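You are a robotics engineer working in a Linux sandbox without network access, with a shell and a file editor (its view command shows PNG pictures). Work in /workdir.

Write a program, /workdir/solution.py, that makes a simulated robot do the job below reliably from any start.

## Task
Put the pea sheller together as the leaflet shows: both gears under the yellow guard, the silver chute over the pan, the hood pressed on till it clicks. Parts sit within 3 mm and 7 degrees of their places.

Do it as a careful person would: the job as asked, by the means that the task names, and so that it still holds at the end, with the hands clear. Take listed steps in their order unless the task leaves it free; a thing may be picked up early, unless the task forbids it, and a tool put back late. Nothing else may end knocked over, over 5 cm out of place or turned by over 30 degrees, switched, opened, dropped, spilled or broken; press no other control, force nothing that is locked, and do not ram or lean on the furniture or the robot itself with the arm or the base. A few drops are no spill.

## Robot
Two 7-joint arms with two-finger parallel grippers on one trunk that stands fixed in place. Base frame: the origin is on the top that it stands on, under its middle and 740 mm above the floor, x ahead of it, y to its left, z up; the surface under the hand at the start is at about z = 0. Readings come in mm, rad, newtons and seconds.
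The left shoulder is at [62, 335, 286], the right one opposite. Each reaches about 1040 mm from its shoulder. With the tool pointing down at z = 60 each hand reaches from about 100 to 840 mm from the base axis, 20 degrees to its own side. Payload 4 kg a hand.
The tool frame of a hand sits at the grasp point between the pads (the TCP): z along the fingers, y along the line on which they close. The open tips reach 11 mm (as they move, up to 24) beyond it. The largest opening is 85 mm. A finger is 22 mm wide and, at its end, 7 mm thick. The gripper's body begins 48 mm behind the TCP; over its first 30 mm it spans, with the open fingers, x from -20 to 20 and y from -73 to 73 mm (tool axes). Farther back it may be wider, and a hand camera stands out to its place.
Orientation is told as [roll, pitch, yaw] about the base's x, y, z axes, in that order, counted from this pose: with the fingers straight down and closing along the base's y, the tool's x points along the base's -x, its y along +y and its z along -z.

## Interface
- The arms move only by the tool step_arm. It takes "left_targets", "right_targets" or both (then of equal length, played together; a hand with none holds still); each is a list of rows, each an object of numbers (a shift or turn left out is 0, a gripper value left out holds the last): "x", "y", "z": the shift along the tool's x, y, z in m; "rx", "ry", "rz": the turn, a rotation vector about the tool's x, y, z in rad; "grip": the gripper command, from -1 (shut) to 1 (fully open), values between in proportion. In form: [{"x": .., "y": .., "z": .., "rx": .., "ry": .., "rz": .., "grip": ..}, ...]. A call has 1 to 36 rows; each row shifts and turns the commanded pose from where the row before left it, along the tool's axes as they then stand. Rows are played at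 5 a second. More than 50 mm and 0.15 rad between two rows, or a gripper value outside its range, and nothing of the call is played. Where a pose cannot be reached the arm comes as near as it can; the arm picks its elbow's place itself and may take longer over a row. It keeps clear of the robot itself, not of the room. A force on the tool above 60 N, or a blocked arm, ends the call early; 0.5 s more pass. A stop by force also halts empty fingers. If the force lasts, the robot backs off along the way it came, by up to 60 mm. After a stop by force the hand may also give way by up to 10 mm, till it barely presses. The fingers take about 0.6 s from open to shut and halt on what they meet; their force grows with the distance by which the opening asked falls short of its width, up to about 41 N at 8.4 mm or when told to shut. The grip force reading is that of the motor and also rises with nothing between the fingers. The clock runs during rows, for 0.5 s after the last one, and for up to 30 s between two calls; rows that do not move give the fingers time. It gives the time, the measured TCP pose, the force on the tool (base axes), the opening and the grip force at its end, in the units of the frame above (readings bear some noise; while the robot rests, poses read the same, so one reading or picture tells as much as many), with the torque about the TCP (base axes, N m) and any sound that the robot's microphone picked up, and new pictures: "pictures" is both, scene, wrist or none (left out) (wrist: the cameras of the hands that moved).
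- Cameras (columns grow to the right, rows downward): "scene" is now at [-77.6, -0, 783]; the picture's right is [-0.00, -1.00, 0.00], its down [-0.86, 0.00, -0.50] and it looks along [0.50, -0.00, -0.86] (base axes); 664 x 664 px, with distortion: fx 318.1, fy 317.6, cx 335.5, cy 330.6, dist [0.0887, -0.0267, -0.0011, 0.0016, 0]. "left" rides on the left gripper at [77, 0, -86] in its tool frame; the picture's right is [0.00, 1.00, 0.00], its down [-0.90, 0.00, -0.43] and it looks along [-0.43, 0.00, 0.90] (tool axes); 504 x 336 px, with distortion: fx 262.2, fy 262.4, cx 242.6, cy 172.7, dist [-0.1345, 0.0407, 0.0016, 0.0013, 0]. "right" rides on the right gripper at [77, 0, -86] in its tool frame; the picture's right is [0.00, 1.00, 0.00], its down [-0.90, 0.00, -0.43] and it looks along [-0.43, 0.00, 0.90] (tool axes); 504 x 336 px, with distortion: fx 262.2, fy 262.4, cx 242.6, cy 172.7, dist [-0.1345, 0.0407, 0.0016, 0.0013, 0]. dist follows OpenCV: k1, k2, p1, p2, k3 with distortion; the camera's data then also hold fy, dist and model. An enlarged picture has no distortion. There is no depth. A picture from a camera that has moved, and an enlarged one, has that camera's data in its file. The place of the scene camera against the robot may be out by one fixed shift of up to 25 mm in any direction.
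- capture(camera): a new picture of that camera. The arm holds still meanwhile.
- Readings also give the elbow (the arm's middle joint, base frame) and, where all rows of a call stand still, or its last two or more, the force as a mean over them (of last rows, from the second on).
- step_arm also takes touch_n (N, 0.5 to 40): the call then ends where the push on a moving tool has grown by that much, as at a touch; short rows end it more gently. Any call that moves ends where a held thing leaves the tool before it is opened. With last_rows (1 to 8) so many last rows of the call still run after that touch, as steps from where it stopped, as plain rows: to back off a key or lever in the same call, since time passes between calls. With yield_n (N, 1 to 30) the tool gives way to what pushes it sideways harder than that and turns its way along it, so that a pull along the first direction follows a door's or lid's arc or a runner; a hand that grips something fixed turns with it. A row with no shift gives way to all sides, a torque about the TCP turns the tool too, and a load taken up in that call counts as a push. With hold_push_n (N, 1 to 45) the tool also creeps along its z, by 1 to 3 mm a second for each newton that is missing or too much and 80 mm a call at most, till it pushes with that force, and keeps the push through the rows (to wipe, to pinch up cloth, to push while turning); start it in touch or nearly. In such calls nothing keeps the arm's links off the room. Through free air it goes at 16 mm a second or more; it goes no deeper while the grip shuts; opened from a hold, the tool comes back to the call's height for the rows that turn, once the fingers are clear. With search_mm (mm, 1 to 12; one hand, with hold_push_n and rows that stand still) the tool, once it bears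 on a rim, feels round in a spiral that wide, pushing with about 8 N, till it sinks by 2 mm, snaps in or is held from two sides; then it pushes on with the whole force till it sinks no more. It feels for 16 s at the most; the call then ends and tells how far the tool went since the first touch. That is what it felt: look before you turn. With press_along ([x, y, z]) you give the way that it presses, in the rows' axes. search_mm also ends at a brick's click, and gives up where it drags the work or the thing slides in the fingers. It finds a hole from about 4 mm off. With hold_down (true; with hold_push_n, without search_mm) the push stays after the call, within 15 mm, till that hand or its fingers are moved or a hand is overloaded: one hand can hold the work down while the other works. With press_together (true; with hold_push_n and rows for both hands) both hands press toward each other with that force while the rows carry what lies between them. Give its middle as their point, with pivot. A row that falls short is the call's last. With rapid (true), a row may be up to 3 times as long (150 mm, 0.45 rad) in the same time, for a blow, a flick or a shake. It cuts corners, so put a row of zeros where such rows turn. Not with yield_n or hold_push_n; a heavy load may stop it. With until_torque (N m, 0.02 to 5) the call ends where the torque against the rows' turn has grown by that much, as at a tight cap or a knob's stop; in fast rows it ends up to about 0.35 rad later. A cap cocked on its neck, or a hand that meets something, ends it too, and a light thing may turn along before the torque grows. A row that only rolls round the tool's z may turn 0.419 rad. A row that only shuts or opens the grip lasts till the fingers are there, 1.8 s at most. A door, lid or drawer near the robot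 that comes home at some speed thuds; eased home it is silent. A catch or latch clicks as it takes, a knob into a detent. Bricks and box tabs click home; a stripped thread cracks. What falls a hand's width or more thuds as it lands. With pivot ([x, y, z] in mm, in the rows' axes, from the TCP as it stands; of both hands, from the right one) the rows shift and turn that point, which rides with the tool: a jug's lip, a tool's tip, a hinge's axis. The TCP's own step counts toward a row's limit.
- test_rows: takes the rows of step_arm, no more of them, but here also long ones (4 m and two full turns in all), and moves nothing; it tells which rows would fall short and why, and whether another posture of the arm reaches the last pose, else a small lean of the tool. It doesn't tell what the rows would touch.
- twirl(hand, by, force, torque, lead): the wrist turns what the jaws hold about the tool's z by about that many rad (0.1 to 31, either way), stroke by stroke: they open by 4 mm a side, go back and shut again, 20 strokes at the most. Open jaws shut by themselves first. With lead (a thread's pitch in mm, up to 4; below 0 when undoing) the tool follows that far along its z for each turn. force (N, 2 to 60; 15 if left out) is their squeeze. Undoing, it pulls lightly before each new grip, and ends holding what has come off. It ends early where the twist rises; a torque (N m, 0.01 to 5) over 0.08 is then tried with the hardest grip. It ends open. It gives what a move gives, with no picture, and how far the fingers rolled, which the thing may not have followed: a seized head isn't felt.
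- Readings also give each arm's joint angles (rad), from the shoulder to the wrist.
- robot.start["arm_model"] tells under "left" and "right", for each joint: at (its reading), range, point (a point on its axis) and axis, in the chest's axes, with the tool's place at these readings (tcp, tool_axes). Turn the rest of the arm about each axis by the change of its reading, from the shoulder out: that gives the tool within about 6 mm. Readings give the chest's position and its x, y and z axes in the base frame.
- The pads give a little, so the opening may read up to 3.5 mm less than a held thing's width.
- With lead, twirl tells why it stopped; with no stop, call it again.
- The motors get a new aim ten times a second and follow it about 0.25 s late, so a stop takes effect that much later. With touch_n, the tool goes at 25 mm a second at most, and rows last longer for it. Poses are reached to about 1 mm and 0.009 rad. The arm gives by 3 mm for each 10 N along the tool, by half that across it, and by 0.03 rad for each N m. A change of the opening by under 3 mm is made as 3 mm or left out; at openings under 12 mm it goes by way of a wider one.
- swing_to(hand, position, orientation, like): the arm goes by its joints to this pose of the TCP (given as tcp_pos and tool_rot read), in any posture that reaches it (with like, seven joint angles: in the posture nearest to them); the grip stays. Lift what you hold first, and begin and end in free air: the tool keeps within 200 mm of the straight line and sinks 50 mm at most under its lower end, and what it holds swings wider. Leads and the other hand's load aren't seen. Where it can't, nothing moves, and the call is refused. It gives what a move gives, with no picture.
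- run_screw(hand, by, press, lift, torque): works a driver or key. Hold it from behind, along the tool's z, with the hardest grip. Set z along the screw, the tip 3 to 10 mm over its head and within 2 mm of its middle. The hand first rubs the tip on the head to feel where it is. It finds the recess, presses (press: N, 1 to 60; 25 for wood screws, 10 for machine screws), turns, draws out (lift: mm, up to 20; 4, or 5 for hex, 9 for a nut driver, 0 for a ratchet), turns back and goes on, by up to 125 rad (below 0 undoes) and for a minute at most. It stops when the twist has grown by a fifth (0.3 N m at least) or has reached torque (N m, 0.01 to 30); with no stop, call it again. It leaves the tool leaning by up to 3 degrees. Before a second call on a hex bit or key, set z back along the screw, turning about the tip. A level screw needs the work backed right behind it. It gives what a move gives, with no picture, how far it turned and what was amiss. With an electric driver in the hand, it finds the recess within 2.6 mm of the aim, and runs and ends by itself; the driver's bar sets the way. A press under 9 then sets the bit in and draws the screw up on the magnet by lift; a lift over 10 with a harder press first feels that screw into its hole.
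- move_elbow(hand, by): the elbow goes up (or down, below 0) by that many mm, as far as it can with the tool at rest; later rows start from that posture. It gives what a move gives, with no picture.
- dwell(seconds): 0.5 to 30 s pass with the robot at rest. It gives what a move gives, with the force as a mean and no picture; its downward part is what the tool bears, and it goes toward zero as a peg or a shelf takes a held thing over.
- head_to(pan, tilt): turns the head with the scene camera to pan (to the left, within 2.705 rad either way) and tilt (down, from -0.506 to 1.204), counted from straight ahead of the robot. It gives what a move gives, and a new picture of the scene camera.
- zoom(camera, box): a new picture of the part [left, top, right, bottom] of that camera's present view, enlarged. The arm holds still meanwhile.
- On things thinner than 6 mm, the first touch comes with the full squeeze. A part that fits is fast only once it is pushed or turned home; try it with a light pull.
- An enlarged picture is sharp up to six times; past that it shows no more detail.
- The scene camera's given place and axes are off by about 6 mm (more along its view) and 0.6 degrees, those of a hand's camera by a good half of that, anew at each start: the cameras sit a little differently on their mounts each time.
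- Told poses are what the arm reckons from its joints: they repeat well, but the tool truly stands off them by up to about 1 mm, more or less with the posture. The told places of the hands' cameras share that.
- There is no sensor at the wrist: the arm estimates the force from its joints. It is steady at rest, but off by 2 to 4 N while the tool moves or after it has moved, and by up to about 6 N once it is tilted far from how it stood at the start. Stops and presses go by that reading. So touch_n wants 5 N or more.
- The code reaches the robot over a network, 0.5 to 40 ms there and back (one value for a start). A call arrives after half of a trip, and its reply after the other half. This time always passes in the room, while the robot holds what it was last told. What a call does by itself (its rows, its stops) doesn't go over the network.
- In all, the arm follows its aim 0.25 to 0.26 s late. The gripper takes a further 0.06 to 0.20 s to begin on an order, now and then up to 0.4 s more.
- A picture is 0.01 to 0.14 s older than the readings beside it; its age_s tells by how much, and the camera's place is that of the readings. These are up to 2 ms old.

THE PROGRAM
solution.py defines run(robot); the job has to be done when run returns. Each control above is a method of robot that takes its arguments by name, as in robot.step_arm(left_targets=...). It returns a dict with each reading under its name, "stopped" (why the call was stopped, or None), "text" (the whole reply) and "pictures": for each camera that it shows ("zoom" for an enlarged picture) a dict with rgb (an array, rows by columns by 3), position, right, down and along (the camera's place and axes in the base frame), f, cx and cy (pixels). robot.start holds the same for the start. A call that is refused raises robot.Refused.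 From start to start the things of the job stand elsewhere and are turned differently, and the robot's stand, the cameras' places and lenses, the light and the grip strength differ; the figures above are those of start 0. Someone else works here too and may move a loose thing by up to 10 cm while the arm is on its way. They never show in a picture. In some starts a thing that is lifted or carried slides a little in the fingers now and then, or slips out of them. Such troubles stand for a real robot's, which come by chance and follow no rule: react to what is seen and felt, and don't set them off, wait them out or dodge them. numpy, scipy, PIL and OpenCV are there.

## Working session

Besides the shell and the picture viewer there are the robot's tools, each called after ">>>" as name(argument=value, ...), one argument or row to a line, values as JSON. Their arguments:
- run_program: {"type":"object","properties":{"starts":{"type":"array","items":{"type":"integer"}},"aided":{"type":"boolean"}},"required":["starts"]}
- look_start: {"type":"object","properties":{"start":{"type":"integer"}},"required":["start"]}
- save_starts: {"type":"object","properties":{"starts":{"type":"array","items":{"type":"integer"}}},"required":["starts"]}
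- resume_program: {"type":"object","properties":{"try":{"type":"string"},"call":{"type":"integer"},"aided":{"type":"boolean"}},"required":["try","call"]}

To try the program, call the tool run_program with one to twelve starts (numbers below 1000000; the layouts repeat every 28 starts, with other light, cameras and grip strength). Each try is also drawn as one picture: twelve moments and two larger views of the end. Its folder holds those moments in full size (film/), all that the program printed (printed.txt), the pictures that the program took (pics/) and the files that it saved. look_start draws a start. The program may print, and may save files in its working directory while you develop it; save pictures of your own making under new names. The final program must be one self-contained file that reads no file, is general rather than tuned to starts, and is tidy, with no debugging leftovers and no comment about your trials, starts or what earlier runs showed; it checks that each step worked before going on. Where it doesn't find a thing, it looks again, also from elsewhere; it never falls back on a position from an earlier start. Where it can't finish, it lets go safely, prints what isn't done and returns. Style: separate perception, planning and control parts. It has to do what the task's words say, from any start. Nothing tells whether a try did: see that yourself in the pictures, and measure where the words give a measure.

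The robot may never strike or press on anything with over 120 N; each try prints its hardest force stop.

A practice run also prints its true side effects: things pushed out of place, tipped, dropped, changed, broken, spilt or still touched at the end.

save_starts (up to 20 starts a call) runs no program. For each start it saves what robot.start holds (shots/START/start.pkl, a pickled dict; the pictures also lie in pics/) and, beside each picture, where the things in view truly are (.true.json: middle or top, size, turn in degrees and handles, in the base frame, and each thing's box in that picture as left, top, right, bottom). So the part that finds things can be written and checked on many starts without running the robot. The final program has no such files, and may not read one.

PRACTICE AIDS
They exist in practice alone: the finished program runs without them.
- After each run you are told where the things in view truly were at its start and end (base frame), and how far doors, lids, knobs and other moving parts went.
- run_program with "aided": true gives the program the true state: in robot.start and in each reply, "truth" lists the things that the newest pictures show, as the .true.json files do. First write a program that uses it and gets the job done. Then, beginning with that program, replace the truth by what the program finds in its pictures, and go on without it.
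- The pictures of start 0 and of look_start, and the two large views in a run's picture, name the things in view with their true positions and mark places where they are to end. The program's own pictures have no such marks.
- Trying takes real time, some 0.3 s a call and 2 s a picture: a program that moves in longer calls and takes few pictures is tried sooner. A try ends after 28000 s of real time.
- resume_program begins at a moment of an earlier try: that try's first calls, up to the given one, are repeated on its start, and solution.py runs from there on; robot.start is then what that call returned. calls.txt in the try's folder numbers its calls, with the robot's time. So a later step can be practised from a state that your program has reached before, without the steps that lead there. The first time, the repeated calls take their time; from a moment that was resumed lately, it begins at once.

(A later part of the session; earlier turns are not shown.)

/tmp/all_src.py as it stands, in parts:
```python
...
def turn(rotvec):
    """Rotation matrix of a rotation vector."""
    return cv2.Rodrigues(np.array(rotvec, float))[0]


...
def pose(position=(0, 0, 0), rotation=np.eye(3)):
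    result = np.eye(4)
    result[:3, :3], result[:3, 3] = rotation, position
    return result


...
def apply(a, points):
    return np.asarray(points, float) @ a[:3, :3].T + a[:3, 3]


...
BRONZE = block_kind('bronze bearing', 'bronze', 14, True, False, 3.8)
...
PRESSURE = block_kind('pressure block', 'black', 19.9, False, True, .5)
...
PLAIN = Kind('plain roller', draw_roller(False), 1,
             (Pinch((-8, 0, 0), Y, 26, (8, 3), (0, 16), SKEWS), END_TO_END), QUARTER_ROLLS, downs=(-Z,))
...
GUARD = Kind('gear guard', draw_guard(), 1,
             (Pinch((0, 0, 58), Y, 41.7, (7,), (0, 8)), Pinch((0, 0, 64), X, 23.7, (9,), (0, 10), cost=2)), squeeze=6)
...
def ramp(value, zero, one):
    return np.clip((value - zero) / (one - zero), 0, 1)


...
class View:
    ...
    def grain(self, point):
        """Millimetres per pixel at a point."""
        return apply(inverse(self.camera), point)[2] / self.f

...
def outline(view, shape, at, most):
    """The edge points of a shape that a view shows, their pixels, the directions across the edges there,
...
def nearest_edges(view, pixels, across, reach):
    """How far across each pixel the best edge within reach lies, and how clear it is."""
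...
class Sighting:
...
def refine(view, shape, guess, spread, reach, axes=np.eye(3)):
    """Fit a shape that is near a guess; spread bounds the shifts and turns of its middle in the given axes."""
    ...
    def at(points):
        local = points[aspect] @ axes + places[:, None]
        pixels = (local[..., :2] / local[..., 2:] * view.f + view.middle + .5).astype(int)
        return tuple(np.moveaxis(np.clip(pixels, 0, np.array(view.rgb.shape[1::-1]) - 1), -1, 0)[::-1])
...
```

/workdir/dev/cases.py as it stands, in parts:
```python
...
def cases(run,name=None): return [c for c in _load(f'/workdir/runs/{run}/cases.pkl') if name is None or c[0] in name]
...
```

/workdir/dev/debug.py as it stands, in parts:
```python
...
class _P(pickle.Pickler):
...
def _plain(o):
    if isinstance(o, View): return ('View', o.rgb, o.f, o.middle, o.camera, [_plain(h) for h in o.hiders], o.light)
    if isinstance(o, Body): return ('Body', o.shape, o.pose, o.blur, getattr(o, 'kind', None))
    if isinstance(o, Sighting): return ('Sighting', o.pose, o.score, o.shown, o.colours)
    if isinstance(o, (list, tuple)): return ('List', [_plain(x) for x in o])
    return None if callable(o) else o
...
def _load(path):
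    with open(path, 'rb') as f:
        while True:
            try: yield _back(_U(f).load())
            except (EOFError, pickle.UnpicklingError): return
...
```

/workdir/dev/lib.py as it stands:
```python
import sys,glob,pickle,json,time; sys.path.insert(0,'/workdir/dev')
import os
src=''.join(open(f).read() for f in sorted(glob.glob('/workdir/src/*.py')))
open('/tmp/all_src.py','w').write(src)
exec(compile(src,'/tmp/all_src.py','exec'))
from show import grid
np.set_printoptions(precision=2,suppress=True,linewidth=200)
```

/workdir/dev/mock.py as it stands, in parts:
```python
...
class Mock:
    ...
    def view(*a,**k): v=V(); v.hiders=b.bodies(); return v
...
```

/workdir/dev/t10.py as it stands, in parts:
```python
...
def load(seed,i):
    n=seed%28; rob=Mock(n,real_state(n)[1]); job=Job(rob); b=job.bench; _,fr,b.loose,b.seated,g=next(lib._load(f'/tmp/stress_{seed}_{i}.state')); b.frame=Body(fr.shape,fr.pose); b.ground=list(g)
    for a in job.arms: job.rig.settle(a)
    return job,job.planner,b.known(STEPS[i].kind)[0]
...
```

```bash
cd /workdir/dev; python sum.py 019 | cut -c1-330; for r in 019_start99 019_start109; do echo == $r; grep -n "plain" ../runs/$r/log.txt | cut -c1-260 | head -30; done
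```

```text
87: pea:r0 bro:r0 bro:l0 cra:r22* cra:r12 nyl:l0x2 pla:l33* pla:l0 pre:l0 pre:r0 [fingers did not close on pressure block.]@233 pre:r0 hul:r0 fee:l0 gea:r0 hoo:l33p2 P15 P25 <snap> P35 DONE cpu 71 sim538.2
90: pea:r0 bro:r0 bro:l11 cra:r12 nyl:l0x2 probe@157x2 pla:r1*p1 [fingers did not close on plain roller.]@174 pla:r0*p1 pla:r0 pre:r0x2 hul:r0 probe@266 fee:l0 gea:l0 <thud> [gear guard slipped out of fingers.]@302 face@309 gea:r44* gea:r0 hoo:r0 P15 P25 <snap> P35 DONE cpu 107 sim631.4
91: pea:r0 bro:r0x2 cra:l12 nyl:r0x2 pla:r5 pre:l0x2 hul:l0 way_out@230 fee:r11 gea:r0 hoo:r0 P15 P25 <snap> P35 DONE cpu 56 sim457.1
93: pea:r22 bro:l0 bro:r0 cra:r12 nyl:l0 nyl:r0 pla:l11 pre:r0x2 hul:l0 probe@234 fee:l0 gea:r0 hoo:l44*s0.2 hoo:r0 P15 <snap> P25 DONE cpu 60 sim498.7
94: pea:r0 bro:l0 bro:r0 cra:r5 nyl:r0 nyl:l11*p1 nyl:r0 pla:l0 pre:l0x2 hul:r0 fee:r0 gea:l0 hoo:r55*p1 hoo:r0 P15 P25 <snap> P35 DONE cpu 72 sim528.3
96: pea:r0 bro:r0 bro:l0 cra:r22* cra:r5 nyl:r0 nyl:l0 pla:r55*p1 pla:r0 pre:l0x2 hul:r0 fee:l0 probe@282 gea:l22* gea:l0 hoo:l0 P15 <snap> P25 DONE cpu 124 sim588.2
97: pea:r0 bro:l0 bro:r0 cra:r12 nyl:r0 nyl:l0 pla:l11 pre:l0x2 hul:l0 fee:l0 gea:r0 hoo:l33 P15 P25 P35 <snap> P45 DONE cpu 62 sim458.9
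99: pea:r0 bro:r0x2 cra:r22* cra:r5 nyl:l0 nyl:r0 pla:l22* pla:l0 pre:r0 pre:l0 hul:r0 fee:r0 gea:r0 <thud, thud> [gear guard slipped out of fingers.]@293 face@293x2 gea:r44* gea:r0 hoo:r44* hoo:r0 P15 <snap> P25 DONE cpu 89 sim597.5
103: pea:r0 bro:r0 bro:l0 cra:r22* cra:r5 nyl:r0 nyl:l0 pla:r33* pla:r0 pre:r0 pre:l22*p1 way_out@245 pre:r0 hul:r0 fee:r0 gea:l0 hoo:l0 P15 <snap> P25 DONE cpu 70 sim536.8
104: look pea:l0 bro:r0 bro:r11 cra:r33*p1 cra:r5 nyl:r0 nyl:l0 pla:l0 pre:l11 pre:r0 hul:r0 fee:r0 gea:l0 hoo:r0 probe@332 P15 P25 P35 <snap> P45 DONE cpu 107 sim536.3
109: pea:r0 bro:l0x2 cra:r12 nyl:r0x2 pla:r3 pre:r0 pre:l0 hul:r0 fee:l0 gea:r0 hoo:l33 probe@299 P15 P25 <snap> P35 DONE cpu 69 sim523.8
110: pea:r0 bro:r0x2 cra:r22* cra:l5 nyl:l0x2 pla:r44* [plain roller slipped out of fingers.]@179 pla:r44* pla:l0 pre:r0 pre:l0 hul:l0 fee:r0 gea:r0 hoo:r0 P15 P25 <snap> P35 DONE cpu 74 sim561.9
== 019_start99
32:  54.5 #44     discover missing {} crank roller [ 859. -136.   11.] err [ 3.19 -2.39 -0.15] yaw -0.1 tilt 85.3/87; hull chute [183. 124.  18.] err [-0.53  2.36 -0.25] yaw -0.5 tilt 0.0/0; feed chute [270. 258.  23.] err [ 0.36 -1.41 -0.2 ] yaw 0.1 tilt 0.0/
152: 251.7 #167 fit ==== 6 plain roller
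158: 263.2 #174    locate_near plain roller 0.71 shown 1.00 at [760.21  29.98  12.9 ] err [-16.79  -0.02  -0.1 ] yaw 0.1 tilt 0.0/26 moved 2.5
159: 263.2 #175 pick left plain roller final=False pinch 0 lean 22 skew 0.0 open 48
166: 274.9 #182    locate_held plain roller 0.65 shown 0.88 at [656.99  99.44  36.79] err [-15.01   0.44  -0.21] yaw -0.3 tilt 0.1/26 slid [-0.32 -0.48  1.59] [0.12 0.12 0.29]
172: 283.1 #189    locate_near plain roller 0.62 shown 1.00 at [656.01  99.7   12.9 ] err [-16.99   0.7   -0.1 ] yaw -0.2 tilt 0.0/26 moved 0.6
173: 283.1 #190 pick left plain roller final=True pinch 0 lean 0 skew 0.0 open 48
179: 294.6 #197    locate_held plain roller 0.66 shown 0.87 at [482.24 -30.7  164.96] err [-16.76   0.3   -0.04] yaw -0.1 tilt 0.3/26 slid [ 0.35 -0.2  -0.42] [-0.01  0.29  0.06]
185: 302.0 #202    locate_seated plain roller 0.71 shown 0.92 at [481.68 -30.72 127.22] err [-17.32   0.28   1.22] yaw -0.8 tilt 0.3/26 off [-0.53 -0.8   0.67]
== 019_start109
32:  56.7 #44     discover missing {} gear guard [ 325. -180.   37.] err [ 0.26 -0.81 -0.65] yaw -0.0 tilt 0.0/0; hull chute [187. -36.  18.] err [ 0.31 -0.32 -0.25] yaw -0.2 tilt 0.0/0; feed chute [  54. -131.   23.] err [-0.06 -0.02 -0.2 ] yaw -0.2 tilt 0.0/
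141: 246.6 #155 fit ==== 6 plain roller
143: 250.6 #159    locate_near plain roller 0.73 shown 0.95 at [ 536.55 -106.71   19.16] err [-9.45 12.29  2.16] yaw 0.4 tilt 3.5/6 moved 7.1
144: 250.6 #160 pick right plain roller final=True pinch 0 lean 3 skew 0.0 open 34
150: 263.4 #168    locate_held plain roller 0.66 shown 0.73 at [380.35 -30.47 166.29] err [-17.65   0.53   1.29] yaw -0.5 tilt 0.4/4 slid [ 0.74  0.05 -2.05] [-0.01 -0.42  0.35]
156: 271.4 #173    locate_seated plain roller 0.71 shown 0.97 at [381.49 -29.97 128.4 ] err [-17.51  -0.97   2.4 ] yaw 0.4 tilt 0.2/0 off [-0.05  0.58  1.34]
```

```bash
cat /tmp/astray_c.txt | cut -c1-220
```

```text
24 start34 116 bronze    vote rank of truth [0] merit 0.79 [0.79 0.71 0.73 0.5  0.44 0.56] [0.71 0.71 0.79] -> 0.79 shown 0.95 err 1.1 tilt 0 0 8s
25 start34 154 bronze    vote rank of truth [193, 0] merit 0.79 [0.78 0.69 0.78 0.52 0.45 0.42] [0.69 0.69 0.78] -> 0.78 shown 0.95 err 1.3 tilt 1 0 7s
26 start34 191 crank     vote rank of truth [0] merit 0.64 [0.74 0.37 0.31 0.19 0.17 0.22] [0.15 0.06 0.07] -> 0.74 shown 0.90 err 1.8 tilt 29 29 6s
27 start34 230 nylon     vote rank of truth [None] merit 0.51 [0.38 0.36 0.35 0.38 0.35 0.3 ] [0.38 0.38 0.38] -> 0.38 shown 0.90 err 152.5 tilt 72 90 7s
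28 start47 97 bronze    vote rank of truth [] merit 0.25 [0.24 0.26 0.26 0.24 0.3  0.28] [0.3  0.29 0.31] -> 0.31 shown 0.74 err None tilt 129 None 6s
29 start47 136 bronze    vote rank of truth [] merit 0.22 [0.23 0.24 0.25 0.3  0.19 0.22] [0.25 0.25 0.3 ] -> 0.30 shown 0.65 err None tilt 59 None 6s
30 start47 177 nylon     vote rank of truth [10] merit 0.63 [0.63 0.79 0.79 0.42 0.58 0.56] [0.79 0.79 0.79] -> 0.79 shown 0.83 err 0.2 tilt 180 0 7s
31 start47 215 nylon     vote rank of truth [10] merit 0.62 [0.78 0.76 0.77 0.55 0.56 0.47] [0.78 0.78 0.78] -> 0.78 shown 0.83 err 0.1 tilt 180 0 8s
32 start47 252 plain     vote rank of truth [0] merit 0.68 [0.8  0.8  0.8  0.79 0.8  0.79] [0.79 0.47 0.46] -> 0.80 shown 0.88 err 1.1 tilt 121 150 7s
33 start57 97 bronze    vote rank of truth [0] merit 0.49 [0.83 0.73 0.52 0.49 0.84 0.46] [0.73 0.73 0.83] -> 0.84 shown 0.55 err 0.9 tilt 0 0 8s
34 start57 135 bronze    vote rank of truth [155, 0] merit 0.78 [0.81 0.73 0.82 0.82 0.5  0.53] [0.73 0.73 0.81] -> 0.82 shown 0.93 err 0.9 tilt 0 0 7s
35 start57 172 crank     vote rank of truth [0] merit 0.67 [0.67 0.6  0.45 0.45 0.58 0.47] [0.01 0.01 0.16] -> 0.67 shown 0.80 err 0.3 tilt 69 73 6s
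36 start57 209 nylon     vote rank of truth [None] merit 0.48 [0.36 0.38 0.39 0.32 0.39 0.33] [0.39 0.39 0.39] -> 0.39 shown 0.82 err 224.4 tilt 106 0 6s
37 start57 247 nylon     vote rank of truth [] merit 0.61 [0.72 0.46 0.34 0.38 0.37 0.39] [0.71 0.72 0.72] -> 0.72 shown 0.89 err None tilt 180 None 7s
38 start61 168 nylon     vote rank of truth [0] merit 0.75 [0.86 0.86 0.86 0.86 0.42 0.43] [0.86 0.86 0.86] -> 0.86 shown 1.00 err 1.8 tilt 1 0 8s
39 start61 205 nylon     vote rank of truth [0] merit 0.74 [0.85 0.85 0.85 0.79 0.44 0.5 ] [0.85 0.85 0.85] -> 0.85 shown 1.00 err 1.8 tilt 179 0 8s
40 start61 242 plain     vote rank of truth [0] merit 0.57 [0.82 0.81 0.81 0.81 0.66 0.65] [0.81 0.39 0.39] -> 0.82 shown 0.95 err 1.0 tilt 149 117 7s
41 start61 281 pressu    vote rank of truth [] merit 0.26 [0.38 0.34 0.29 0.31 0.33 0.37] [0.36 0.37 0.4 ] -> 0.40 shown 0.84 err None tilt 65 None 8s
42 start61 320 pressu    vote rank of truth [] merit 0.37 [0.31 0.29 0.33 0.31 0.31 0.33] [0.28 0.29 0.34] -> 0.34 shown 1.00 err None tilt 91 None 6s
43 start66 78 pea pa    vote rank of truth [] merit 0.53 [0.65 0.65 0.47 0.32 0.64 0.25] [0.66 0.65 0.63] -> 0.66 shown 0.63 err None tilt 90 None 6s
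44 start66 115 bronze    vote rank of truth [0] merit 0.78 [0.69 0.53 0.69 0.68 0.45 0.4 ] [0.53 0.53 0.69] -> 0.69 shown 0.98 err 0.7 tilt 90 90 7s
45 start66 154 bronze    vote rank of truth [] merit 0.74 [0.72 0.72 0.62 0.46 0.49 0.45] [0.62 0.62 0.72] -> 0.72 shown 0.93 err None tilt 90 None 7s
46 start66 193 crank     vote rank of truth [] merit 0.56 [0.44 0.3  0.33 0.22 0.34 0.24] [0.12 0.12 0.12] -> 0.44 shown 0.84 err None tilt 4 None 6s
47 start66 234 nylon     vote rank of truth [] merit 0.43 [0.31 0.3  0.19 0.24 0.23 0.19] [0.3 0.3 0.3] -> 0.31 shown 0.70 err None tilt 104 None 6s
48 start7 95 bronze    vote rank of truth [0] merit 0.46 [0.57 0.75 0.5  0.47 0.52 0.49] [0.64 0.65 0.75] -> 0.75 shown 0.68 err 1.2 tilt 90 90 6s
49 start7 142 crank     vote rank of truth [0] merit 0.72 [0.59 0.55 0.59 0.36 0.58 0.05] [0. 0. 0.] -> 0.59 shown 0.91 err 0.9 tilt 56 58 6s
50 start7 194 plain     vote rank of truth [] merit 0.64 [0.7  0.71 0.7  0.7  0.6  0.59] [0.71 0.44 0.43] -> 0.71 shown 0.91 err None tilt 10 None 6s
51 start7 231 pressu    vote rank of truth [26] merit 0.37 [0.33 0.28 0.31 0.3  0.29 0.32] [0.32 0.33 0.33] -> 0.33 shown 0.93 err 158.4 tilt 120 0 6s
52 start7 268 pressu    vote rank of truth [74, 1] merit 0.59 [0.75 0.61 0.45 0.41 0.49 0.34] [0.61 0.61 0.75] -> 0.75 shown 0.96 err 0.2 tilt 37 36 7s
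53 start73 176 nylon     vote rank of truth [] merit 0.41 [0.4  0.27 0.28 0.03 0.28 0.28] [0.29 0.29 0.29] -> 0.40 shown 0.23 err None tilt 108 None 8s
54 start73 215 nylon     vote rank of truth [] merit 0.40 [0.38 0.26 0.27 0.28 0.25 0.27] [0.39 0.39 0.39] -> 0.39 shown 0.38 err None tilt 62 None 7s
55 start73 252 plain     vote rank of truth [] merit 0.75 [0.76 0.77 0.76 0.77 0.5  0.48] [0.76 0.43 0.43] -> 0.77 shown 0.94 err None tilt 160 None 7s
56 start73 289 pressu    vote rank of truth [] merit 0.24 [0.05 0.03 0.   0.15 0.16 0.18] [0.17 0.18 0.16] -> 0.18 shown 0.87 err None tilt 78 None 9s
```

```bash
cd /workdir/dev; cat cases.py; cat bench.py | head -80; cat benchall.sh; ls ../runs | sed 's/_.*//' | uniq -c; du -sh ../runs; df -h /workdir | tail -1
```

```text
import lib
from lib import *
lib.RESUME=lib.LAST=None
exec(open('/workdir/dev/debug.py').read().split('class _Spy')[0],lib.__dict__)
_load=lib._load
def cases(run,name=None): return [c for c in _load(f'/workdir/runs/{run}/cases.pkl') if name is None or c[0] in name]
def draw(v,items,s=1,hiders=False,size=None):
    if size: s=size/v.rgb.shape[1]
    im=cv2.resize((255*(v.rgb/255.)**.75).astype(np.uint8),None,fx=s,fy=s,interpolation=cv2.INTER_CUBIC if s>=1 else cv2.INTER_AREA)
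    if hiders: items=[(b.shape,b.pose,'',(0,255,255)) for b in v.hiders]+list(items)
    for sh,T,lab,*col in items:
        if T is None: continue
        p,_=sh.edges_seen(apply(inverse(T),v.eye),900); p=apply(T,p); p=p[apply(inverse(v.camera),p)[:,2]>5]
        if not col and len(p): p=p[v.shows(p)]
        for u in (v.pixels(p)+.5)*s-.5:
            if np.abs(u).max()<9000: cv2.circle(im,(int(u[0]*16),int(u[1]*16)),8,col[0] if col else (255,0,255),-1,cv2.LINE_AA,4)
        if lab: cv2.putText(im,lab,(4,16),0,.5,(255,255,0),1,cv2.LINE_AA)
    return im
def show(c,run='',**k):
    name,n,a,r,t=c; lab=f'{run[4:]} #{n} {name[-6:]} '
    if name in('overview','all_round'): return [draw(a[0],[],**k)]
    if name=='discover_leaflet': return [draw(a[0],[(LEAFLET.shape,r,lab)],**k)]
    if name=='calibrate': return [draw(View(v.rgb,v.f,v.middle,v.camera@r[1],v.hiders),[(FRAME.shape,r[0],lab)],**k) for v in a[0]]
    return [draw(a[0],[(getattr(a[1],'shape',a[1]),r.pose,lab+f'{r.score:.2f}')],**k)]
if __name__=='__main__':
    ims=[]
    for spec in sys.argv[2:]:
        run,_,cond=spec.partition(':'); run=os.path.basename(glob.glob(f'/workdir/runs/{run}')[-1])
        for c in cases(run):
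            name,n=c[:2]; kind=getattr(c[2][1],'name','') if len(c[2])>1 else ''; score=getattr(c[3],'score',1)
            if not cond or eval(cond): ims+=show(c,run,**eval(f'dict({sys.argv[1]})'))
    grid(ims,min(len(ims),max(1,1560//ims[0].shape[1])),1,gamma=1)
"""survey benchmark over all stored overviews"""
import sys; sys.path.insert(0,'/workdir/dev')
from replay import *
def runs(pat='0'):
    return [f.split('/')[-2] for f in sorted(glob.glob(f'/workdir/runs/{pat}*/state0.pkl')) if int(f.split('/')[-2][:3])>=10]
def first_survey(run):
    job=replay(run,index=0); cs=cases(run,['overview']); cal=[c[1] for c in cases(run,['calibrate'])]
    c=[c for c in cs if c[1]>cal[min(1,len(cal)-1)]][0]; v=c[2][0]; job.bench.loose=[]; job.bench.ground=footprint(job.bench.frame)
    job.scout.correct_overview(v); return job,v,c[4]['t']
def tname(k): return 'roller hood' if k is HOOD else k.name
if __name__=='__main__':
  R=runs(); sel=eval(sys.argv[1]) if len(sys.argv)>1 else R
  for run in sel:
    t0=time.process_time(); job,v,T=first_survey(run); job.scout.find_leaflet(v); job.scout.take_stock(v); out=[]
    for k in (LEAFLET,REST)+PARTS:
        tr=[t for t in T if t['name']==tname(k)]; kn=job.bench.known(k)
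        if len(kn)<k.count: out.append(f'MISS {k.name}'+str([np.round(t['centre'][:2]).astype(int).tolist() for t in tr]))
        for th in kn:
            d=min([np.linalg.norm(th.centre[:2]-t['centre'][:2]) for t in tr]+[999])
            if d>(12 if k is not LEAFLET else 40) and tr: out.append(f'OFF {k.name} {d:.0f} at {th.centre[:2].round()}')
    b=job.bench; f=open('/tmp/resurvey%d.pkl'%(int(run.split('start')[1])%28),'wb'); lib._P(f).dump(lib._plain((0,b.frame,b.loose))); f.close()
    print(run,'%.0fs'%(time.process_time()-t0),'; '.join(out),flush=True)
cd /workdir/dev; export OMP_NUM_THREADS=1 OPENBLAS_NUM_THREADS=1; (python bench.py "(${1:-R})[0::2]" > /tmp/a.txt 2>&1 & python bench.py "(${1:-R})[1::2]" > /tmp/b.txt 2>&1; wait); cat /tmp/a.txt /tmp/b.txt | sort | awk 'NF>2{print} {t+=$2} END{print NR, t/NR}'
      1 003
      1 004
      1 005
      1 006
      4 007
     12 008
      4 009
      4 010
     12 011
      1 012
      1 013
     12 014
     12 015
     12 016
     12 017
     12 018
     12 019
14G	../runs
/dev/vda        252G   16G   66G  19% /
```

```bash
cd /workdir; cat src/10_geometry.py
```

```text
# =============================================================================================
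# Geometry
# =============================================================================================

X, Y, Z = np.eye(3)


def turn(rotvec):
    """Rotation matrix of a rotation vector."""
    return cv2.Rodrigues(np.array(rotvec, float))[0]


def rotvec_of(rotation):
    return Rotation.from_matrix(rotation[:3, :3]).as_rotvec()


def rotation_between(a, b):
    """The least rotation that takes the unit vector a to b."""
    axis = np.cross(a, b)
    if np.linalg.norm(axis) < 1e-6:
        axis = np.cross(a, Y if abs(a[1]) < .9 else Z)
    return turn(unit(axis) * np.arccos(np.clip(a @ b, -1, 1)))


def pose(position=(0, 0, 0), rotation=np.eye(3)):
    result = np.eye(4)
    result[:3, :3], result[:3, 3] = rotation, position
    return result


def planar(x, y, yaw, z=0.0):
    return pose((x, y, z), turn(Z * yaw))


def nudge(six):
    """Pose from a shift and a rotation vector."""
    return pose(six[:3], turn(six[3:6]))


def inverse(a):
    return pose(-a[:3, :3].T @ a[:3, 3], a[:3, :3].T)


def apply(a, points):
    return np.asarray(points, float) @ a[:3, :3].T + a[:3, 3]


def shifted(a, shift):
    return pose(a[:3, 3] + shift, a[:3, :3])


def yaw_of(a):
    return np.arctan2(a[1, 0], a[0, 0])


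def angle_between(a, b):
    return np.arccos(np.clip((np.sum(a[:3, :3] * b[:3, :3]) - 1) / 2, -1, 1))


def gap_between(a, b):
    return np.linalg.norm(a[:3, 3] - b[:3, 3])


def part_way(start, goal, share):
    """The pose that lies that share of the way from one pose to another."""
    rotation = start[:3, :3] @ turn(rotvec_of(inverse(start) @ goal) * share)
    return pose(start[:3, 3] + (goal - start)[:3, 3] * share, rotation)


def unit(v):
    return v / np.maximum(np.linalg.norm(v, axis=-1, keepdims=True), 1e-9)


def thinned(items, most):
    """Up to so many of the items, evenly spread."""
    return items if len(items) <= most else items[np.linspace(0, len(items) - 1, most).astype(int)]


class Prism:
    """A convex outline drawn out from lo to hi along a coordinate axis."""

    def __init__(self, axis, outline, lo, hi, smooth=False, paint=None):
        outline = np.array(outline, float)
        n = len(outline)
        self.smooth, self.paint = smooth, paint
        self.verts = np.vstack([np.insert(outline, axis, end, axis=1) for end in sorted((lo, hi))])
        along = np.eye(3)[axis]
        sides = unit(np.cross(np.roll(self.verts[:n], -1, axis=0) - self.verts[:n], along))
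        sides *= np.sign(np.sum(sides * (self.verts[:n] - self.verts.mean(0)), axis=1))[:, None]
        self.normals = np.vstack([sides, -along, along])
        self.offsets = np.max(self.verts @ self.normals.T, axis=0)
        self.edges = [edge for i in range(n) for edge in (
            (i, (i + 1) % n, i, n), (n + i, n + (i + 1) % n, i, n + 1), (i, n + i, (i - 1) % n, i))]
        self.centre = (self.verts.min(0) + self.verts.max(0)) / 2
        self.radius = np.linalg.norm(self.verts - self.centre, axis=1).max()

    def distance(self, points):
        """Lower bound of each point's distance from the prism; below zero inside it."""
        return np.max(points @ self.normals.T - self.offsets, axis=1)

    def hides(self, points, eye, grow):
        """Which points the prism, grown by that much, hides from the eye; none if it is the eye's own housing."""
        hidden = np.zeros(len(points), bool)
        rays = points - eye
        nearest = np.clip(rays @ (self.centre - eye) / np.sum(rays * rays, axis=1), 0, 1)
        close = np.linalg.norm(eye + rays * nearest[:, None] - self.centre, axis=1) < self.radius + 2 * abs(grow)
        if close.any() and self.distance(eye[None]) > grow:
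            rate = rays[close] @ self.normals.T
            rate[np.abs(rate) < 1e-9] = 1e-9
            crossing = (self.offsets + grow - self.normals @ eye) / rate
            enter = np.where(rate < 0, crossing, 0).max(axis=1)
            leave = np.where(rate > 0, crossing, 1).min(axis=1)
            hidden[close] = enter < leave
        return hidden


def box(x, y, z, paint=None):
    return Prism(2, [(x[0], y[0]), (x[1], y[0]), (x[1], y[1]), (x[0], y[1])], *z, paint=paint)


def rod(radius, lo, hi, at=(0, 0), axis=0, paint=None):
    angles = np.arange(32) * np.pi / 16
    outline = np.c_[np.cos(angles), np.sin(angles)] * radius + at
    return Prism(axis, outline, lo, hi, smooth=True, paint=paint)


def flipped(outline, first=1, second=1):
    return np.array(outline, float) * (first, second)


class Shape:
    """A union of prisms, with sample points along its edges and over its faces.
    It has the colour 'paint' where its prisms have none of their own, and no telling colour within 'shade'.
    If it is 'filleted', its hollow edges don't show."""

    def __init__(self, prisms, step, paint=None, shade=None, filleted=False):
        self.prisms, self.step, self.paint, self.shade, self.filleted = prisms, step, paint, shade, filleted
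        self.verts = np.vstack([p.verts for p in prisms])
        self.lo, self.hi = self.verts.min(0), self.verts.max(0)
        self.centre = (self.lo + self.hi) / 2
        self.radius = np.linalg.norm(self.verts - self.centre, axis=1).max()
        self._sample_edges(step)
        self._sample_faces(2 * step)

    def _sample_edges(self, step):
        rows, first = [], 0
        for prism in self.prisms:
            for a, b, left, right in prism.edges:
                count = max(1, int(round(np.linalg.norm(prism.verts[a] - prism.verts[b]) / step)))
                rows += [(first + a, first + b, (k + .5) / count, *prism.normals[left], *prism.normals[right])
                         for k in range(count)]
            first += len(prism.verts)
        rows = np.array(rows)
        a, b = self.verts[rows[:, 0].astype(int)], self.verts[rows[:, 1].astype(int)]
        points, left, right = a + (b - a) * rows[:, 2:3], rows[:, 3:6], rows[:, 6:9]
        cosine = np.sum(left * right, axis=1, keepdims=True)
        bare = [self.distance(points + .12 * one - .12 * unit(other - one * cosine)) > 0
                for one, other in ((left, right), (right, left))]
        hollow = (self.distance(points + .12 * (left + right)) < 0) & (not self.filleted)
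        covered = [self.distance(points + .12 * one + .12 * unit(other - one * cosine)) < 0
                   for one, other in ((left, right), (right, left))]
        real = (bare[0] & bare[1]) | (bare[0] & covered[0] & hollow) | (bare[1] & covered[1] & hollow)
        self.points, self.tangents = points[real], unit(b - a)[real]
        self.left, self.right = left[real], right[real]
        self.inner = ~(bare[0] & bare[1])[real]
        self.sharp = cosine[real, 0] < .9

    def _sample_faces(self, step):
        points, normals, paints = [], [], []
        for prism in self.prisms:
            lo, hi = prism.verts.min(0), prism.verts.max(0)
            ticks = [np.linspace(a, b, 2 * max(1, round((b - a) / step)) + 1)[1::2] for a, b in zip(lo, hi)]
            for axis, sign in itertools.product(range(3), (-1, 1)):
                start = np.stack(np.meshgrid(*[[(lo, hi)[sign > 0][i] + sign] if i == axis else ticks[i]
                                               for i in range(3)]), axis=-1).reshape(-1, 3)
                facing = sign * prism.normals[:, axis]
                travel = np.where(facing > 1e-6, (start @ prism.normals.T - prism.offsets)
                                  / np.maximum(facing, 1e-6), -np.inf)
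                hit = start - sign * np.eye(3)[axis] * travel.max(axis=1)[:, None]
                face = prism.normals[travel.argmax(axis=1)]
                keep = ((prism.distance(hit) < 1e-6) & (np.abs(face[:, axis]) > .7)
                        & (self.distance(hit + .1 * face) > 0))
                points.append(hit[keep])
                normals.append(face[keep])
                paints += [prism.paint or self.paint] * keep.sum()
        self.skin, self.skin_normals = np.vstack(points), np.vstack(normals)
        if self.shade:
            paints = ['shade' if dark else paint for dark, paint in zip(self.shade.distance(self.skin) < 0, paints)]
        self.paints = {name: np.array([paint == name for paint in paints]) for name in dict.fromkeys(paints)}
        painted = self.skin[self.paints[self.paint]]
        self.middle = (painted.min(0) + painted.max(0)) / 2

    def distance(self, points):
        return np.min([prism.distance(points) for prism in self.prisms], axis=0)

    def hides(self, points, eye, grow=-.06):
        hidden = np.zeros(len(points), bool)
        for prism in self.prisms:
            hidden[~hidden] = prism.hides(points[~hidden], eye, grow)
        return hidden

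    def edges_seen(self, eye, most):
        """Up to so many points on edges that show from the eye, and the edges' directions."""
        rays = eye - self.points
        left, right = np.sum(rays * self.left, axis=1), np.sum(rays * self.right, axis=1)
        border = (left * right < 0) & ~self.inner
        crease = self.sharp & np.where(self.inner, np.maximum(left, right) > 0, np.minimum(left, right) > 0)
        index = thinned(np.flatnonzero(border | crease), most)
        index = index[~self.hides(self.points[index], eye)]
        return self.points[index], self.tangents[index]

    def skin_seen(self, eye, most):
        """Up to so many points of each colour that show from the eye, and their colours."""
        facing = np.sum(unit(eye - self.skin) * self.skin_normals, axis=1) > .2
        groups = [thinned(self.skin[facing & painted], most) for painted in self.paints.values()]
        points, paints = np.vstack(groups), np.repeat(list(self.paints), [len(group) for group in groups])
        shown = ~self.hides(points, eye)
        return points[shown], paints[shown]


@dataclass(eq=False)
class Body:
    """A shape at a pose; blur is how far its true outline may stand out."""
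    shape: Shape
    pose: np.ndarray
    blur: float = .4

    @property
    def centre(self):
        return apply(self.pose, self.shape.centre)

    @property
    def bounds(self):
        """The lowest and the highest corner of a box round it."""
        half = np.abs(self.pose[:3, :3]) @ (self.shape.hi - self.shape.centre)
        return self.centre - half, self.centre + half

    def near(self, lo, hi):
        """Whether it may reach into the box between these corners."""
        least, most = self.bounds
        return (least < hi).all() and (most > lo).all()

    def hides(self, points, eye, grow):
        back = inverse(self.pose)
        return self.shape.hides(apply(back, points), apply(back, eye), grow)

    def clearance(self, points, radii=0.0):
        """The least distance of these points, or balls, from the body."""
        local = apply(inverse(self.pose), points)
        rough = np.max(np.maximum(self.shape.lo - local, local - self.shape.hi), axis=1) - radii
        close = rough < 30
        if not close.any():
            return 30.0
        return np.min(self.shape.distance(local[close]) - np.broadcast_to(radii, len(points))[close])
```

```bash
cd /workdir/dev; export OMP_NUM_THREADS=1 OPENBLAS_NUM_THREADS=1; cat > t20.py <<'E'
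from cases import *
def flip(kind,at):
    m=kind.shape.middle; ax=Z if kind in (PLAIN,GUARD) else X
    return at@pose(m,turn(ax*np.pi))@pose(-m)
if __name__=='__main__':
  out=[]
  for d in sorted(sum([glob.glob(f'/workdir/runs/{p}*') for p in sys.argv[1].split(',')],[])):
    run=os.path.basename(d)
    for c in cases(run,['locate_near','locate_held','locate_seated']):
        v,kind=c[2][:2]; s=c[3]
        if kind not in (PLAIN,BRONZE,PRESSURE) or s.score<.45: continue
        T=[t for t in c[4]['t'] if t['name']==kind.name]
        if not T: continue
        cc=apply(s.pose,kind.shape.centre); t=min(T,key=lambda t:np.linalg.norm(t['centre']-cc))
        out.append((run,c[1],c[0],v,kind,s.pose,np.linalg.norm(t['centre']-cc),t['tilt']))
  f=open('/tmp/flips_%s.pkl'%sys.argv[2],'wb')
  for o in out: lib._P(f).dump(lib._plain(o))
  print(len(out))
E
(python t20.py 014,015,016 a & python t20.py 017,018,019 b; wait); ls -la /tmp/flips*
```

```text
502
447
-rw-r--r-- 1 agent agent 254142205 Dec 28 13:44 /tmp/flips_a.pkl
-rw-r--r-- 1 agent agent 226289246 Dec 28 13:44 /tmp/flips_b.pkl
```

```bash
cd /workdir/dev; export OMP_NUM_THREADS=1 OPENBLAS_NUM_THREADS=1; cat > t21.py <<'E'
from t20 import *
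def support(view,shape,at,pixels,across):
    slack=np.hypot(.7,.35/view.grain(apply(at,shape.middle)))
    offsets,clear=nearest_edges(view,pixels,across,int(2*slack+1))
    return ramp(clear,.1,.6)*np.exp(-.5*(offsets/slack)**2)
def telling(view,shape,a,b):
    O=[outline(view,shape,x,900)[1:3] for x in (a,b)]; r=[]; near=max(2.5,1.0/view.grain(apply(a,shape.middle)))
    for (p,n),(q,m),at in ((O[0],O[1],a),(O[1],O[0],b)):
        if len(p)<5 or len(q)<5: r.append((0,0)); continue
        d=p[:,None]-q[None]; same=(np.abs(n@m.T)>.85)&(np.abs(np.sum(d*n[:,None],2))<near)&(np.linalg.norm(d,axis=2)<near+1.5*shape.step/view.grain(apply(a,shape.middle)))
        own=~same.any(1)
        r.append((support(view,shape,at,p[own],n[own]).sum()/(own.sum()+4) if own.any() else 0,own.mean()))
    return r
rows=[]
for run,n,name,v,kind,at,err,tilt in lib._load('/tmp/flips_%s.pkl'%sys.argv[1]):
    sp=(3,3,2,.05,.05,.05)
    a=refine(v,kind.shape,at,sp,1.5); b=refine(v,kind.shape,flip(kind,at),sp,1.5)
    (ta,sa),(tb,sb)=telling(v,kind.shape,a.pose,b.pose)
    rows.append((run,n,name,kind.name,err,tilt,float(np.degrees(np.arccos(np.clip(at[2,2],-1,1)))),a.score,b.score,a.shown,b.shown,ta,tb,sa,sb,v.grain(at[:3,3])))
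pickle.dump(rows,open('/tmp/rows_%s.pkl'%sys.argv[1],'wb'))
E
(python t21.py a & python t21.py b; wait); cat > t22.py <<'E'
import pickle,numpy as np
np.set_printoptions(precision=2,suppress=True,linewidth=200)
R=sum([pickle.load(open(f'/tmp/rows_{x}.pkl','rb')) for x in 'ab'],[])
for k in ('plain roller','bronze bearing','pressure block'):
  for nm in ('locate_near','locate_held','locate_seated'):
    r=[x for x in R if x[3]==k and x[2]==nm]
    ok=[x for x in r if (x[4]<8 if k[1]=='l' else abs(x[5]-x[6])<40)]; bad=[x for x in r if x not in ok]
    print(k,nm,len(ok),'score diff pct',np.percentile([x[7]-x[8] for x in ok],(0,2,10,50)),'telling diff',np.percentile([x[11]-x[12] for x in ok],(0,2,10,50)),'share',np.median([x[13] for x in ok]).round(2))
    for x in bad: print('    BAD',x[0],x[1],np.array(x[4:]))
    for x in sorted(ok,key=lambda x:x[11]-x[12])[:3]: print('    low',x[0],x[1],np.array(x[4:]))
E
python t22.py
```

```text
plain roller locate_near 68 score diff pct [0.04 0.04 0.06 0.18] telling diff [0.29 0.32 0.38 0.52] share 0.37
    BAD 019_start109 159 [15.65  6.    3.47  0.73  0.77  0.95  1.    0.23  0.5   0.28  0.38  0.53]
    BAD 019_start99 174 [16.79 26.    0.    0.7   0.79  1.    1.    0.21  0.5   0.29  0.32  0.53]
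    BAD 019_start99 189 [17.   26.    0.    0.62  0.78  1.    1.    0.04  0.57  0.31  0.38  0.58]
    low 019_start90 168 [2.1  4.   0.   0.54 0.44 1.   0.98 0.46 0.18 0.37 0.36 0.39]
    low 015_start26 200 [ 1.25 38.    0.    0.74  0.7   0.98  1.    0.48  0.16  0.38  0.25  0.57]
    low 015_start71 273 [ 1.05 26.    0.    0.79  0.7   1.    0.99  0.53  0.21  0.32  0.29  0.49]
plain roller locate_held 59 score diff pct [-0.11 -0.09 -0.    0.1 ] telling diff [0.08 0.15 0.27 0.43] share 0.35
    BAD 019_start109 168 [17.7   4.    0.42  0.65  0.63  0.73  0.53  0.61  0.49  0.36  0.21  0.5 ]
    BAD 019_start99 182 [15.02 26.    0.12  0.66  0.75  0.89  0.91  0.09  0.46  0.29  0.37  0.45]
    BAD 019_start99 197 [16.76 26.    0.31  0.67  0.82  0.87  0.67  0.29  0.58  0.35  0.22  0.49]
    low 016_start41 250 [ 0.85 37.    0.63  0.66  0.65  0.89  0.82  0.44  0.36  0.41  0.32  0.46]
    low 015_start26 227 [ 0.4  52.    0.16  0.77  0.66  0.67  0.84  0.63  0.48  0.26  0.37  0.49]
    low 017_start43 195 [ 1.05 26.    0.26  0.71  0.65  0.82  0.82  0.5   0.35  0.38  0.36  0.46]
plain roller locate_seated 42 score diff pct [0.01 0.01 0.04 0.1 ] telling diff [0.08 0.09 0.12 0.34] share 0.37
    BAD 017_start50 176 [1364.94  142.      1.09    0.6     0.6     0.82    0.72    0.45    0.38    0.41    0.33    0.57]
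    BAD 017_start50 261 [1371.43  142.      1.53    0.58    0.66    0.76    0.5     0.4     0.42    0.41    0.12    0.45]
    BAD 017_start50 343 [1373.15  142.      0.41    0.6     0.7     0.75    0.5     0.45    0.5     0.41    0.13    0.45]
    BAD 017_start50 510 [1364.4   142.      0.22    0.46    0.53    0.7     0.52    0.39    0.52    0.52    0.34    0.48]
    BAD 017_start50 592 [1364.29  142.      0.12    0.63    0.64    0.76    0.72    0.48    0.49    0.43    0.38    0.57]
    BAD 017_start50 677 [1364.64  142.      0.25    0.6     0.65    0.8     0.71    0.4     0.43    0.41    0.33    0.57]
    BAD 017_start50 763 [1364.56  142.      0.29    0.57    0.57    0.85    0.71    0.49    0.44    0.42    0.3     0.56]
    BAD 017_start50 848 [1364.67  142.      0.32    0.57    0.61    0.87    0.72    0.45    0.45    0.51    0.47    0.56]
    BAD 017_start50 936 [1365.01  142.      0.37    0.59    0.63    0.86    0.71    0.5     0.5     0.53    0.46    0.56]
    BAD 017_start50 1021 [1364.79  142.      0.24    0.58    0.56    0.87    0.7     0.52    0.39    0.41    0.28    0.56]
    BAD 019_start109 173 [17.7   0.    0.17  0.71  0.72  0.97  0.94  0.54  0.56  0.32  0.37  0.55]
    BAD 019_start99 202 [17.36 26.    0.3   0.72  0.74  0.93  0.9   0.54  0.57  0.38  0.39  0.55]
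    low 017_start43 200 [ 1.34 30.    0.25  0.68  0.63  0.92  0.97  0.43  0.35  0.4   0.41  0.56]
    low 015_start26 232 [ 1.39 60.    0.29  0.65  0.63  0.98  0.95  0.48  0.38  0.42  0.37  0.55]
    low 015_start71 318 [ 0.68 30.    0.18  0.72  0.69  1.    0.96  0.52  0.42  0.42  0.38  0.55]
bronze bearing locate_near 182 score diff pct [-0.04 -0.03 -0.01  0.  ] telling diff [-0.34  0.    0.41  0.95] share 0.26
    BAD 016_start53 303 [133.95   0.    90.     0.15   0.14   0.81   0.95   0.29   0.2    0.45   0.62   0.25]
    BAD 016_start53 328 [134.84   0.    90.     0.23   0.22   0.65   0.97   0.63   0.19   0.19   0.27   0.25]
    BAD 016_start53 353 [135.06   0.    90.     0.23   0.2    0.62   0.92   0.66   0.23   0.18   0.28   0.25]
    BAD 016_start53 363 [135.13   0.    90.     0.18   0.15   0.65   0.72   0.68   0.21   0.24   0.36   0.25]
    BAD 016_start53 373 [134.06   0.    90.     0.12   0.1    0.81   0.86   0.57   0.23   0.24   0.41   0.25]
    BAD 017_start61 153 [  1.14 180.     0.     0.73   0.95   1.     1.     0.17   0.     0.27   0.     0.23]
    low 017_start61 147 [  1.74 180.   180.     0.92   0.76   0.99   0.99   0.     0.34   0.     0.26   0.23]
    low 016_start31 182 [ 1.2  90.   90.    0.85  0.88  1.    1.    0.    0.    0.    0.    0.22]
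    low 016_start31 207 [ 1.08 90.   90.    0.89  0.87  0.93  1.    0.    0.    0.    0.    0.22]
bronze bearing locate_held 136 score diff pct [-0.05 -0.05 -0.04 -0.01] telling diff [0.35 0.47 0.64 0.82] share 0.31
    BAD 017_start61 161 [  1.75 179.     0.8    0.75   0.9    0.8    0.78   0.32   0.     0.26   0.     0.36]
    low 014_start10 91 [1.45 0.   0.18 0.87 0.89 0.84 0.89 0.83 0.48 0.31 0.04 0.32]
    low 015_start78 192 [ 2.33 90.   90.81  0.85  0.57  0.84  0.9   0.73  0.29  0.21  0.5   0.14]
    low 015_start78 162 [ 0.93 90.   90.13  0.9   0.6   0.75  0.86  0.84  0.37  0.23  0.55  0.13]
bronze bearing locate_seated 114 score diff pct [-0.06 -0.05 -0.03 -0.  ] telling diff [-0.08  0.24  0.39  0.68] share 0.06
    BAD 017_start61 166 [  1.13 180.     0.21   0.86   0.97   0.36   0.42   0.23   0.     0.1    0.     0.21]
    low 015_start26 89 [1.32 0.   0.25 0.93 0.96 0.42 0.57 0.52 0.6  0.06 0.04 0.22]
    low 014_start15 74 [0.87 0.   0.44 0.94 0.94 0.47 0.62 0.63 0.5  0.06 0.02 0.22]
    low 017_start46 93 [0.61 0.   0.12 0.92 0.94 0.47 0.59 0.71 0.47 0.06 0.03 0.22]
pressure block locate_near 116 score diff pct [-0.    0.1   0.14  0.16] telling diff [-0.38 -0.34 -0.3  -0.25] share 0.0
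    BAD 017_start43 246 [  1.28 180.     0.     0.87   0.91   1.     1.     0.     0.96   0.     0.24   0.25]
    BAD 017_start43 312 [  1.55 180.     0.     0.81   0.79   1.     1.     0.     0.65   0.     0.25   0.22]
    BAD 017_start45 823 [ 5.22 90.    0.    0.5   0.4   1.    1.    0.27  0.23  0.21  0.41  0.24]
    BAD 017_start54 359 [  1.69 180.     0.     0.91   0.93   1.     1.     0.     0.94   0.     0.24   0.21]
    low 015_start76 272 [0.68 0.   0.   0.9  0.77 1.   1.   0.   0.38 0.   0.23 0.25]
    low 019_start104 224 [1.23 0.   0.   0.87 0.75 1.   1.   0.   0.37 0.   0.23 0.25]
    low 017_start54 338 [2.01 0.   0.   0.84 0.72 1.   1.   0.   0.34 0.   0.24 0.25]
pressure block locate_held 112 score diff pct [-0.02  0.11  0.15  0.21] telling diff [-0.45 -0.39 -0.32 -0.11] share 0.0
    BAD 017_start54 367 [  2.32 180.     0.06   0.84   0.79   0.81   0.82   0.     0.62   0.     0.28   0.32]
    low 019_start104 232 [1.76 0.   0.61 0.85 0.73 0.81 0.83 0.   0.45 0.   0.28 0.31]
    low 015_start76 298 [1.3  4.   3.96 0.86 0.74 0.81 0.83 0.   0.43 0.   0.28 0.2 ]
    low 015_start76 280 [0.99 0.   8.82 0.79 0.68 0.8  0.83 0.   0.39 0.   0.29 0.31]
pressure block locate_seated 87 score diff pct [0.02 0.08 0.16 0.2 ] telling diff [-0.64 -0.39 -0.33 -0.23] share 0.0
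    BAD 017_start43 334 [ 10.95 147.     3.5    0.49   0.39   0.74   0.78   0.     0.25   0.     0.32   0.2 ]
    BAD 017_start54 372 [  1.73 180.     0.19   0.88   0.87   0.83   0.88   0.     0.78   0.     0.28   0.23]
    low 017_start57 317 [1.13 0.   0.23 0.94 0.82 0.76 0.83 0.   0.64 0.   0.35 0.2 ]
    low 019_start109 190 [0.81 0.   0.21 0.91 0.76 0.79 0.84 0.   0.43 0.   0.29 0.22]
    low 014_start11 187 [0.84 0.   0.17 0.93 0.76 0.79 0.85 0.   0.37 0.   0.29 0.23]
```

```bash
cd /workdir/dev; cat > t22.py <<'E'
import pickle,numpy as np
np.set_printoptions(precision=2,suppress=True,linewidth=200)
R=sum([pickle.load(open(f'/tmp/rows_{x}.pkl','rb')) for x in 'ab'],[])
for k,col in (('bronze bearing',11),('pressure block',12)):
  for nm in ('locate_near','locate_held'):
    r=[x for x in R if x[3]==k and x[2]==nm and x[4]<8]
    up=[x for x in r if x[5]<30 and x[6]<30]
    print(k,nm,len(up),'groove-up backing pct',np.percentile([x[col] for x in up],(0,2,10,50,90,98,100)))
    if nm=='locate_near':
      for x in r:
        if x not in up: print('    odd',x[0],x[1],np.array(x[4:]))
E
python t22.py
```

```text
bronze bearing locate_near 154 groove-up backing pct [0.77 0.82 0.87 0.95 0.96 0.96 0.96]
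    odd 015_start60 88 [ 2.47 90.   90.    0.88  0.8   1.    1.    0.79  0.4   0.47  0.21  0.2 ]
    odd 015_start60 103 [ 1.87 90.   90.    0.86  0.81  1.    1.    0.78  0.48  0.47  0.21  0.2 ]
    odd 015_start60 118 [ 1.48 90.   90.    0.89  0.79  1.    1.    0.87  0.45  0.47  0.21  0.2 ]
    odd 015_start60 133 [ 2.24 90.   90.    0.86  0.78  1.    1.    0.8   0.43  0.47  0.21  0.2 ]
    odd 015_start60 148 [ 2.45 90.   90.    0.88  0.81  1.    1.    0.81  0.45  0.47  0.21  0.2 ]
    odd 015_start60 163 [ 1.75 90.   90.    0.86  0.8   1.    1.    0.78  0.44  0.47  0.21  0.2 ]
    odd 015_start60 178 [ 2.22 90.   90.    0.86  0.79  1.    1.    0.8   0.45  0.47  0.21  0.2 ]
    odd 015_start60 193 [ 2.07 90.   90.    0.89  0.79  1.    1.    0.85  0.42  0.47  0.21  0.2 ]
    odd 015_start60 208 [ 1.93 90.   90.    0.85  0.79  1.    1.    0.78  0.43  0.47  0.21  0.2 ]
    odd 015_start78 109 [ 0.6  90.   90.    0.88  0.63  1.    1.    0.83  0.36  0.21  0.47  0.19]
    odd 015_start78 124 [ 0.95 90.   90.    0.89  0.66  1.    1.    0.79  0.39  0.21  0.47  0.19]
    odd 015_start78 139 [ 0.87 90.   90.    0.91  0.65  1.    1.    0.81  0.36  0.21  0.47  0.19]
    odd 015_start78 154 [ 0.74 90.   90.    0.88  0.64  1.    1.    0.74  0.35  0.21  0.47  0.2 ]
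    odd 015_start78 169 [ 0.86 90.   90.    0.89  0.64  1.    1.    0.75  0.35  0.21  0.47  0.2 ]
    odd 015_start78 184 [ 0.99 90.   90.    0.9   0.65  1.    1.    0.87  0.39  0.21  0.47  0.19]
    odd 015_start78 199 [ 1.32 90.   90.    0.89  0.65  1.    1.    0.82  0.39  0.21  0.47  0.2 ]
    odd 015_start78 214 [ 1.55 90.   90.    0.91  0.67  1.    1.    0.8   0.38  0.21  0.47  0.19]
    odd 015_start78 229 [ 1.12 90.   90.    0.91  0.65  1.    1.    0.81  0.34  0.21  0.47  0.19]
    odd 015_start78 244 [ 0.92 90.   90.    0.9   0.66  1.    1.    0.8   0.38  0.21  0.47  0.2 ]
    odd 016_start31 182 [ 1.2  90.   90.    0.85  0.88  1.    1.    0.    0.    0.    0.    0.22]
    odd 016_start31 207 [ 1.08 90.   90.    0.89  0.87  0.93  1.    0.    0.    0.    0.    0.22]
    odd 016_start31 217 [ 1.1  90.   90.    0.85  0.86  1.    0.92  0.03  0.    0.    0.    0.22]
    odd 016_start31 227 [ 1.08 90.   90.    0.86  0.87  1.    1.    0.    0.    0.    0.    0.22]
    odd 016_start31 237 [ 1.24 90.   90.    0.85  0.86  1.    1.    0.    0.    0.    0.    0.22]
    odd 016_start31 247 [ 0.98 90.   90.    0.85  0.9   1.    1.    0.    0.    0.    0.    0.22]
    odd 016_start31 257 [ 1.12 90.   90.    0.85  0.87  0.99  1.    0.88  0.    0.1   0.    0.22]
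    odd 016_start31 267 [ 1.19 90.   90.    0.85  0.84  0.93  1.    0.    0.    0.    0.    0.22]
    odd 017_start61 147 [  1.74 180.   180.     0.92   0.76   0.99   0.99   0.     0.34   0.     0.26   0.23]
    odd 017_start61 153 [  1.14 180.     0.     0.73   0.95   1.     1.     0.17   0.     0.27   0.     0.23]
bronze bearing locate_held 117 groove-up backing pct [0.65 0.7  0.74 0.84 0.88 0.93 0.95]
pressure block locate_near 109 groove-up backing pct [0.13 0.19 0.21 0.26 0.3  0.36 0.38]
    odd 017_start43 246 [  1.28 180.     0.     0.87   0.91   1.     1.     0.     0.96   0.     0.24   0.25]
    odd 017_start43 312 [  1.55 180.     0.     0.81   0.79   1.     1.     0.     0.65   0.     0.25   0.22]
    odd 017_start43 344 [ 0.84 90.   90.    0.83  0.7   1.    1.    0.    0.11  0.    0.19  0.22]
    odd 017_start45 823 [ 5.22 90.    0.    0.5   0.4   1.    1.    0.27  0.23  0.21  0.41  0.24]
    odd 017_start45 826 [ 0.63 90.   90.    0.84  0.75  1.    1.    0.81  0.27  0.1   0.09  0.22]
    odd 017_start45 877 [ 0.57 90.   90.    0.85  0.75  1.    1.    0.8   0.23  0.11  0.09  0.22]
    odd 017_start54 359 [  1.69 180.     0.     0.91   0.93   1.     1.     0.     0.94   0.     0.24   0.21]
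    odd 017_start57 333 [ 2.38 90.   90.    0.83  0.71  1.    1.    0.87  0.34  0.42  0.16  0.19]
    odd 017_start57 348 [ 1.19 90.   90.    0.78  0.65  1.    1.    0.71  0.51  0.24  0.47  0.19]
pressure block locate_held 111 groove-up backing pct [0.   0.   0.01 0.11 0.35 0.4  0.45]
```

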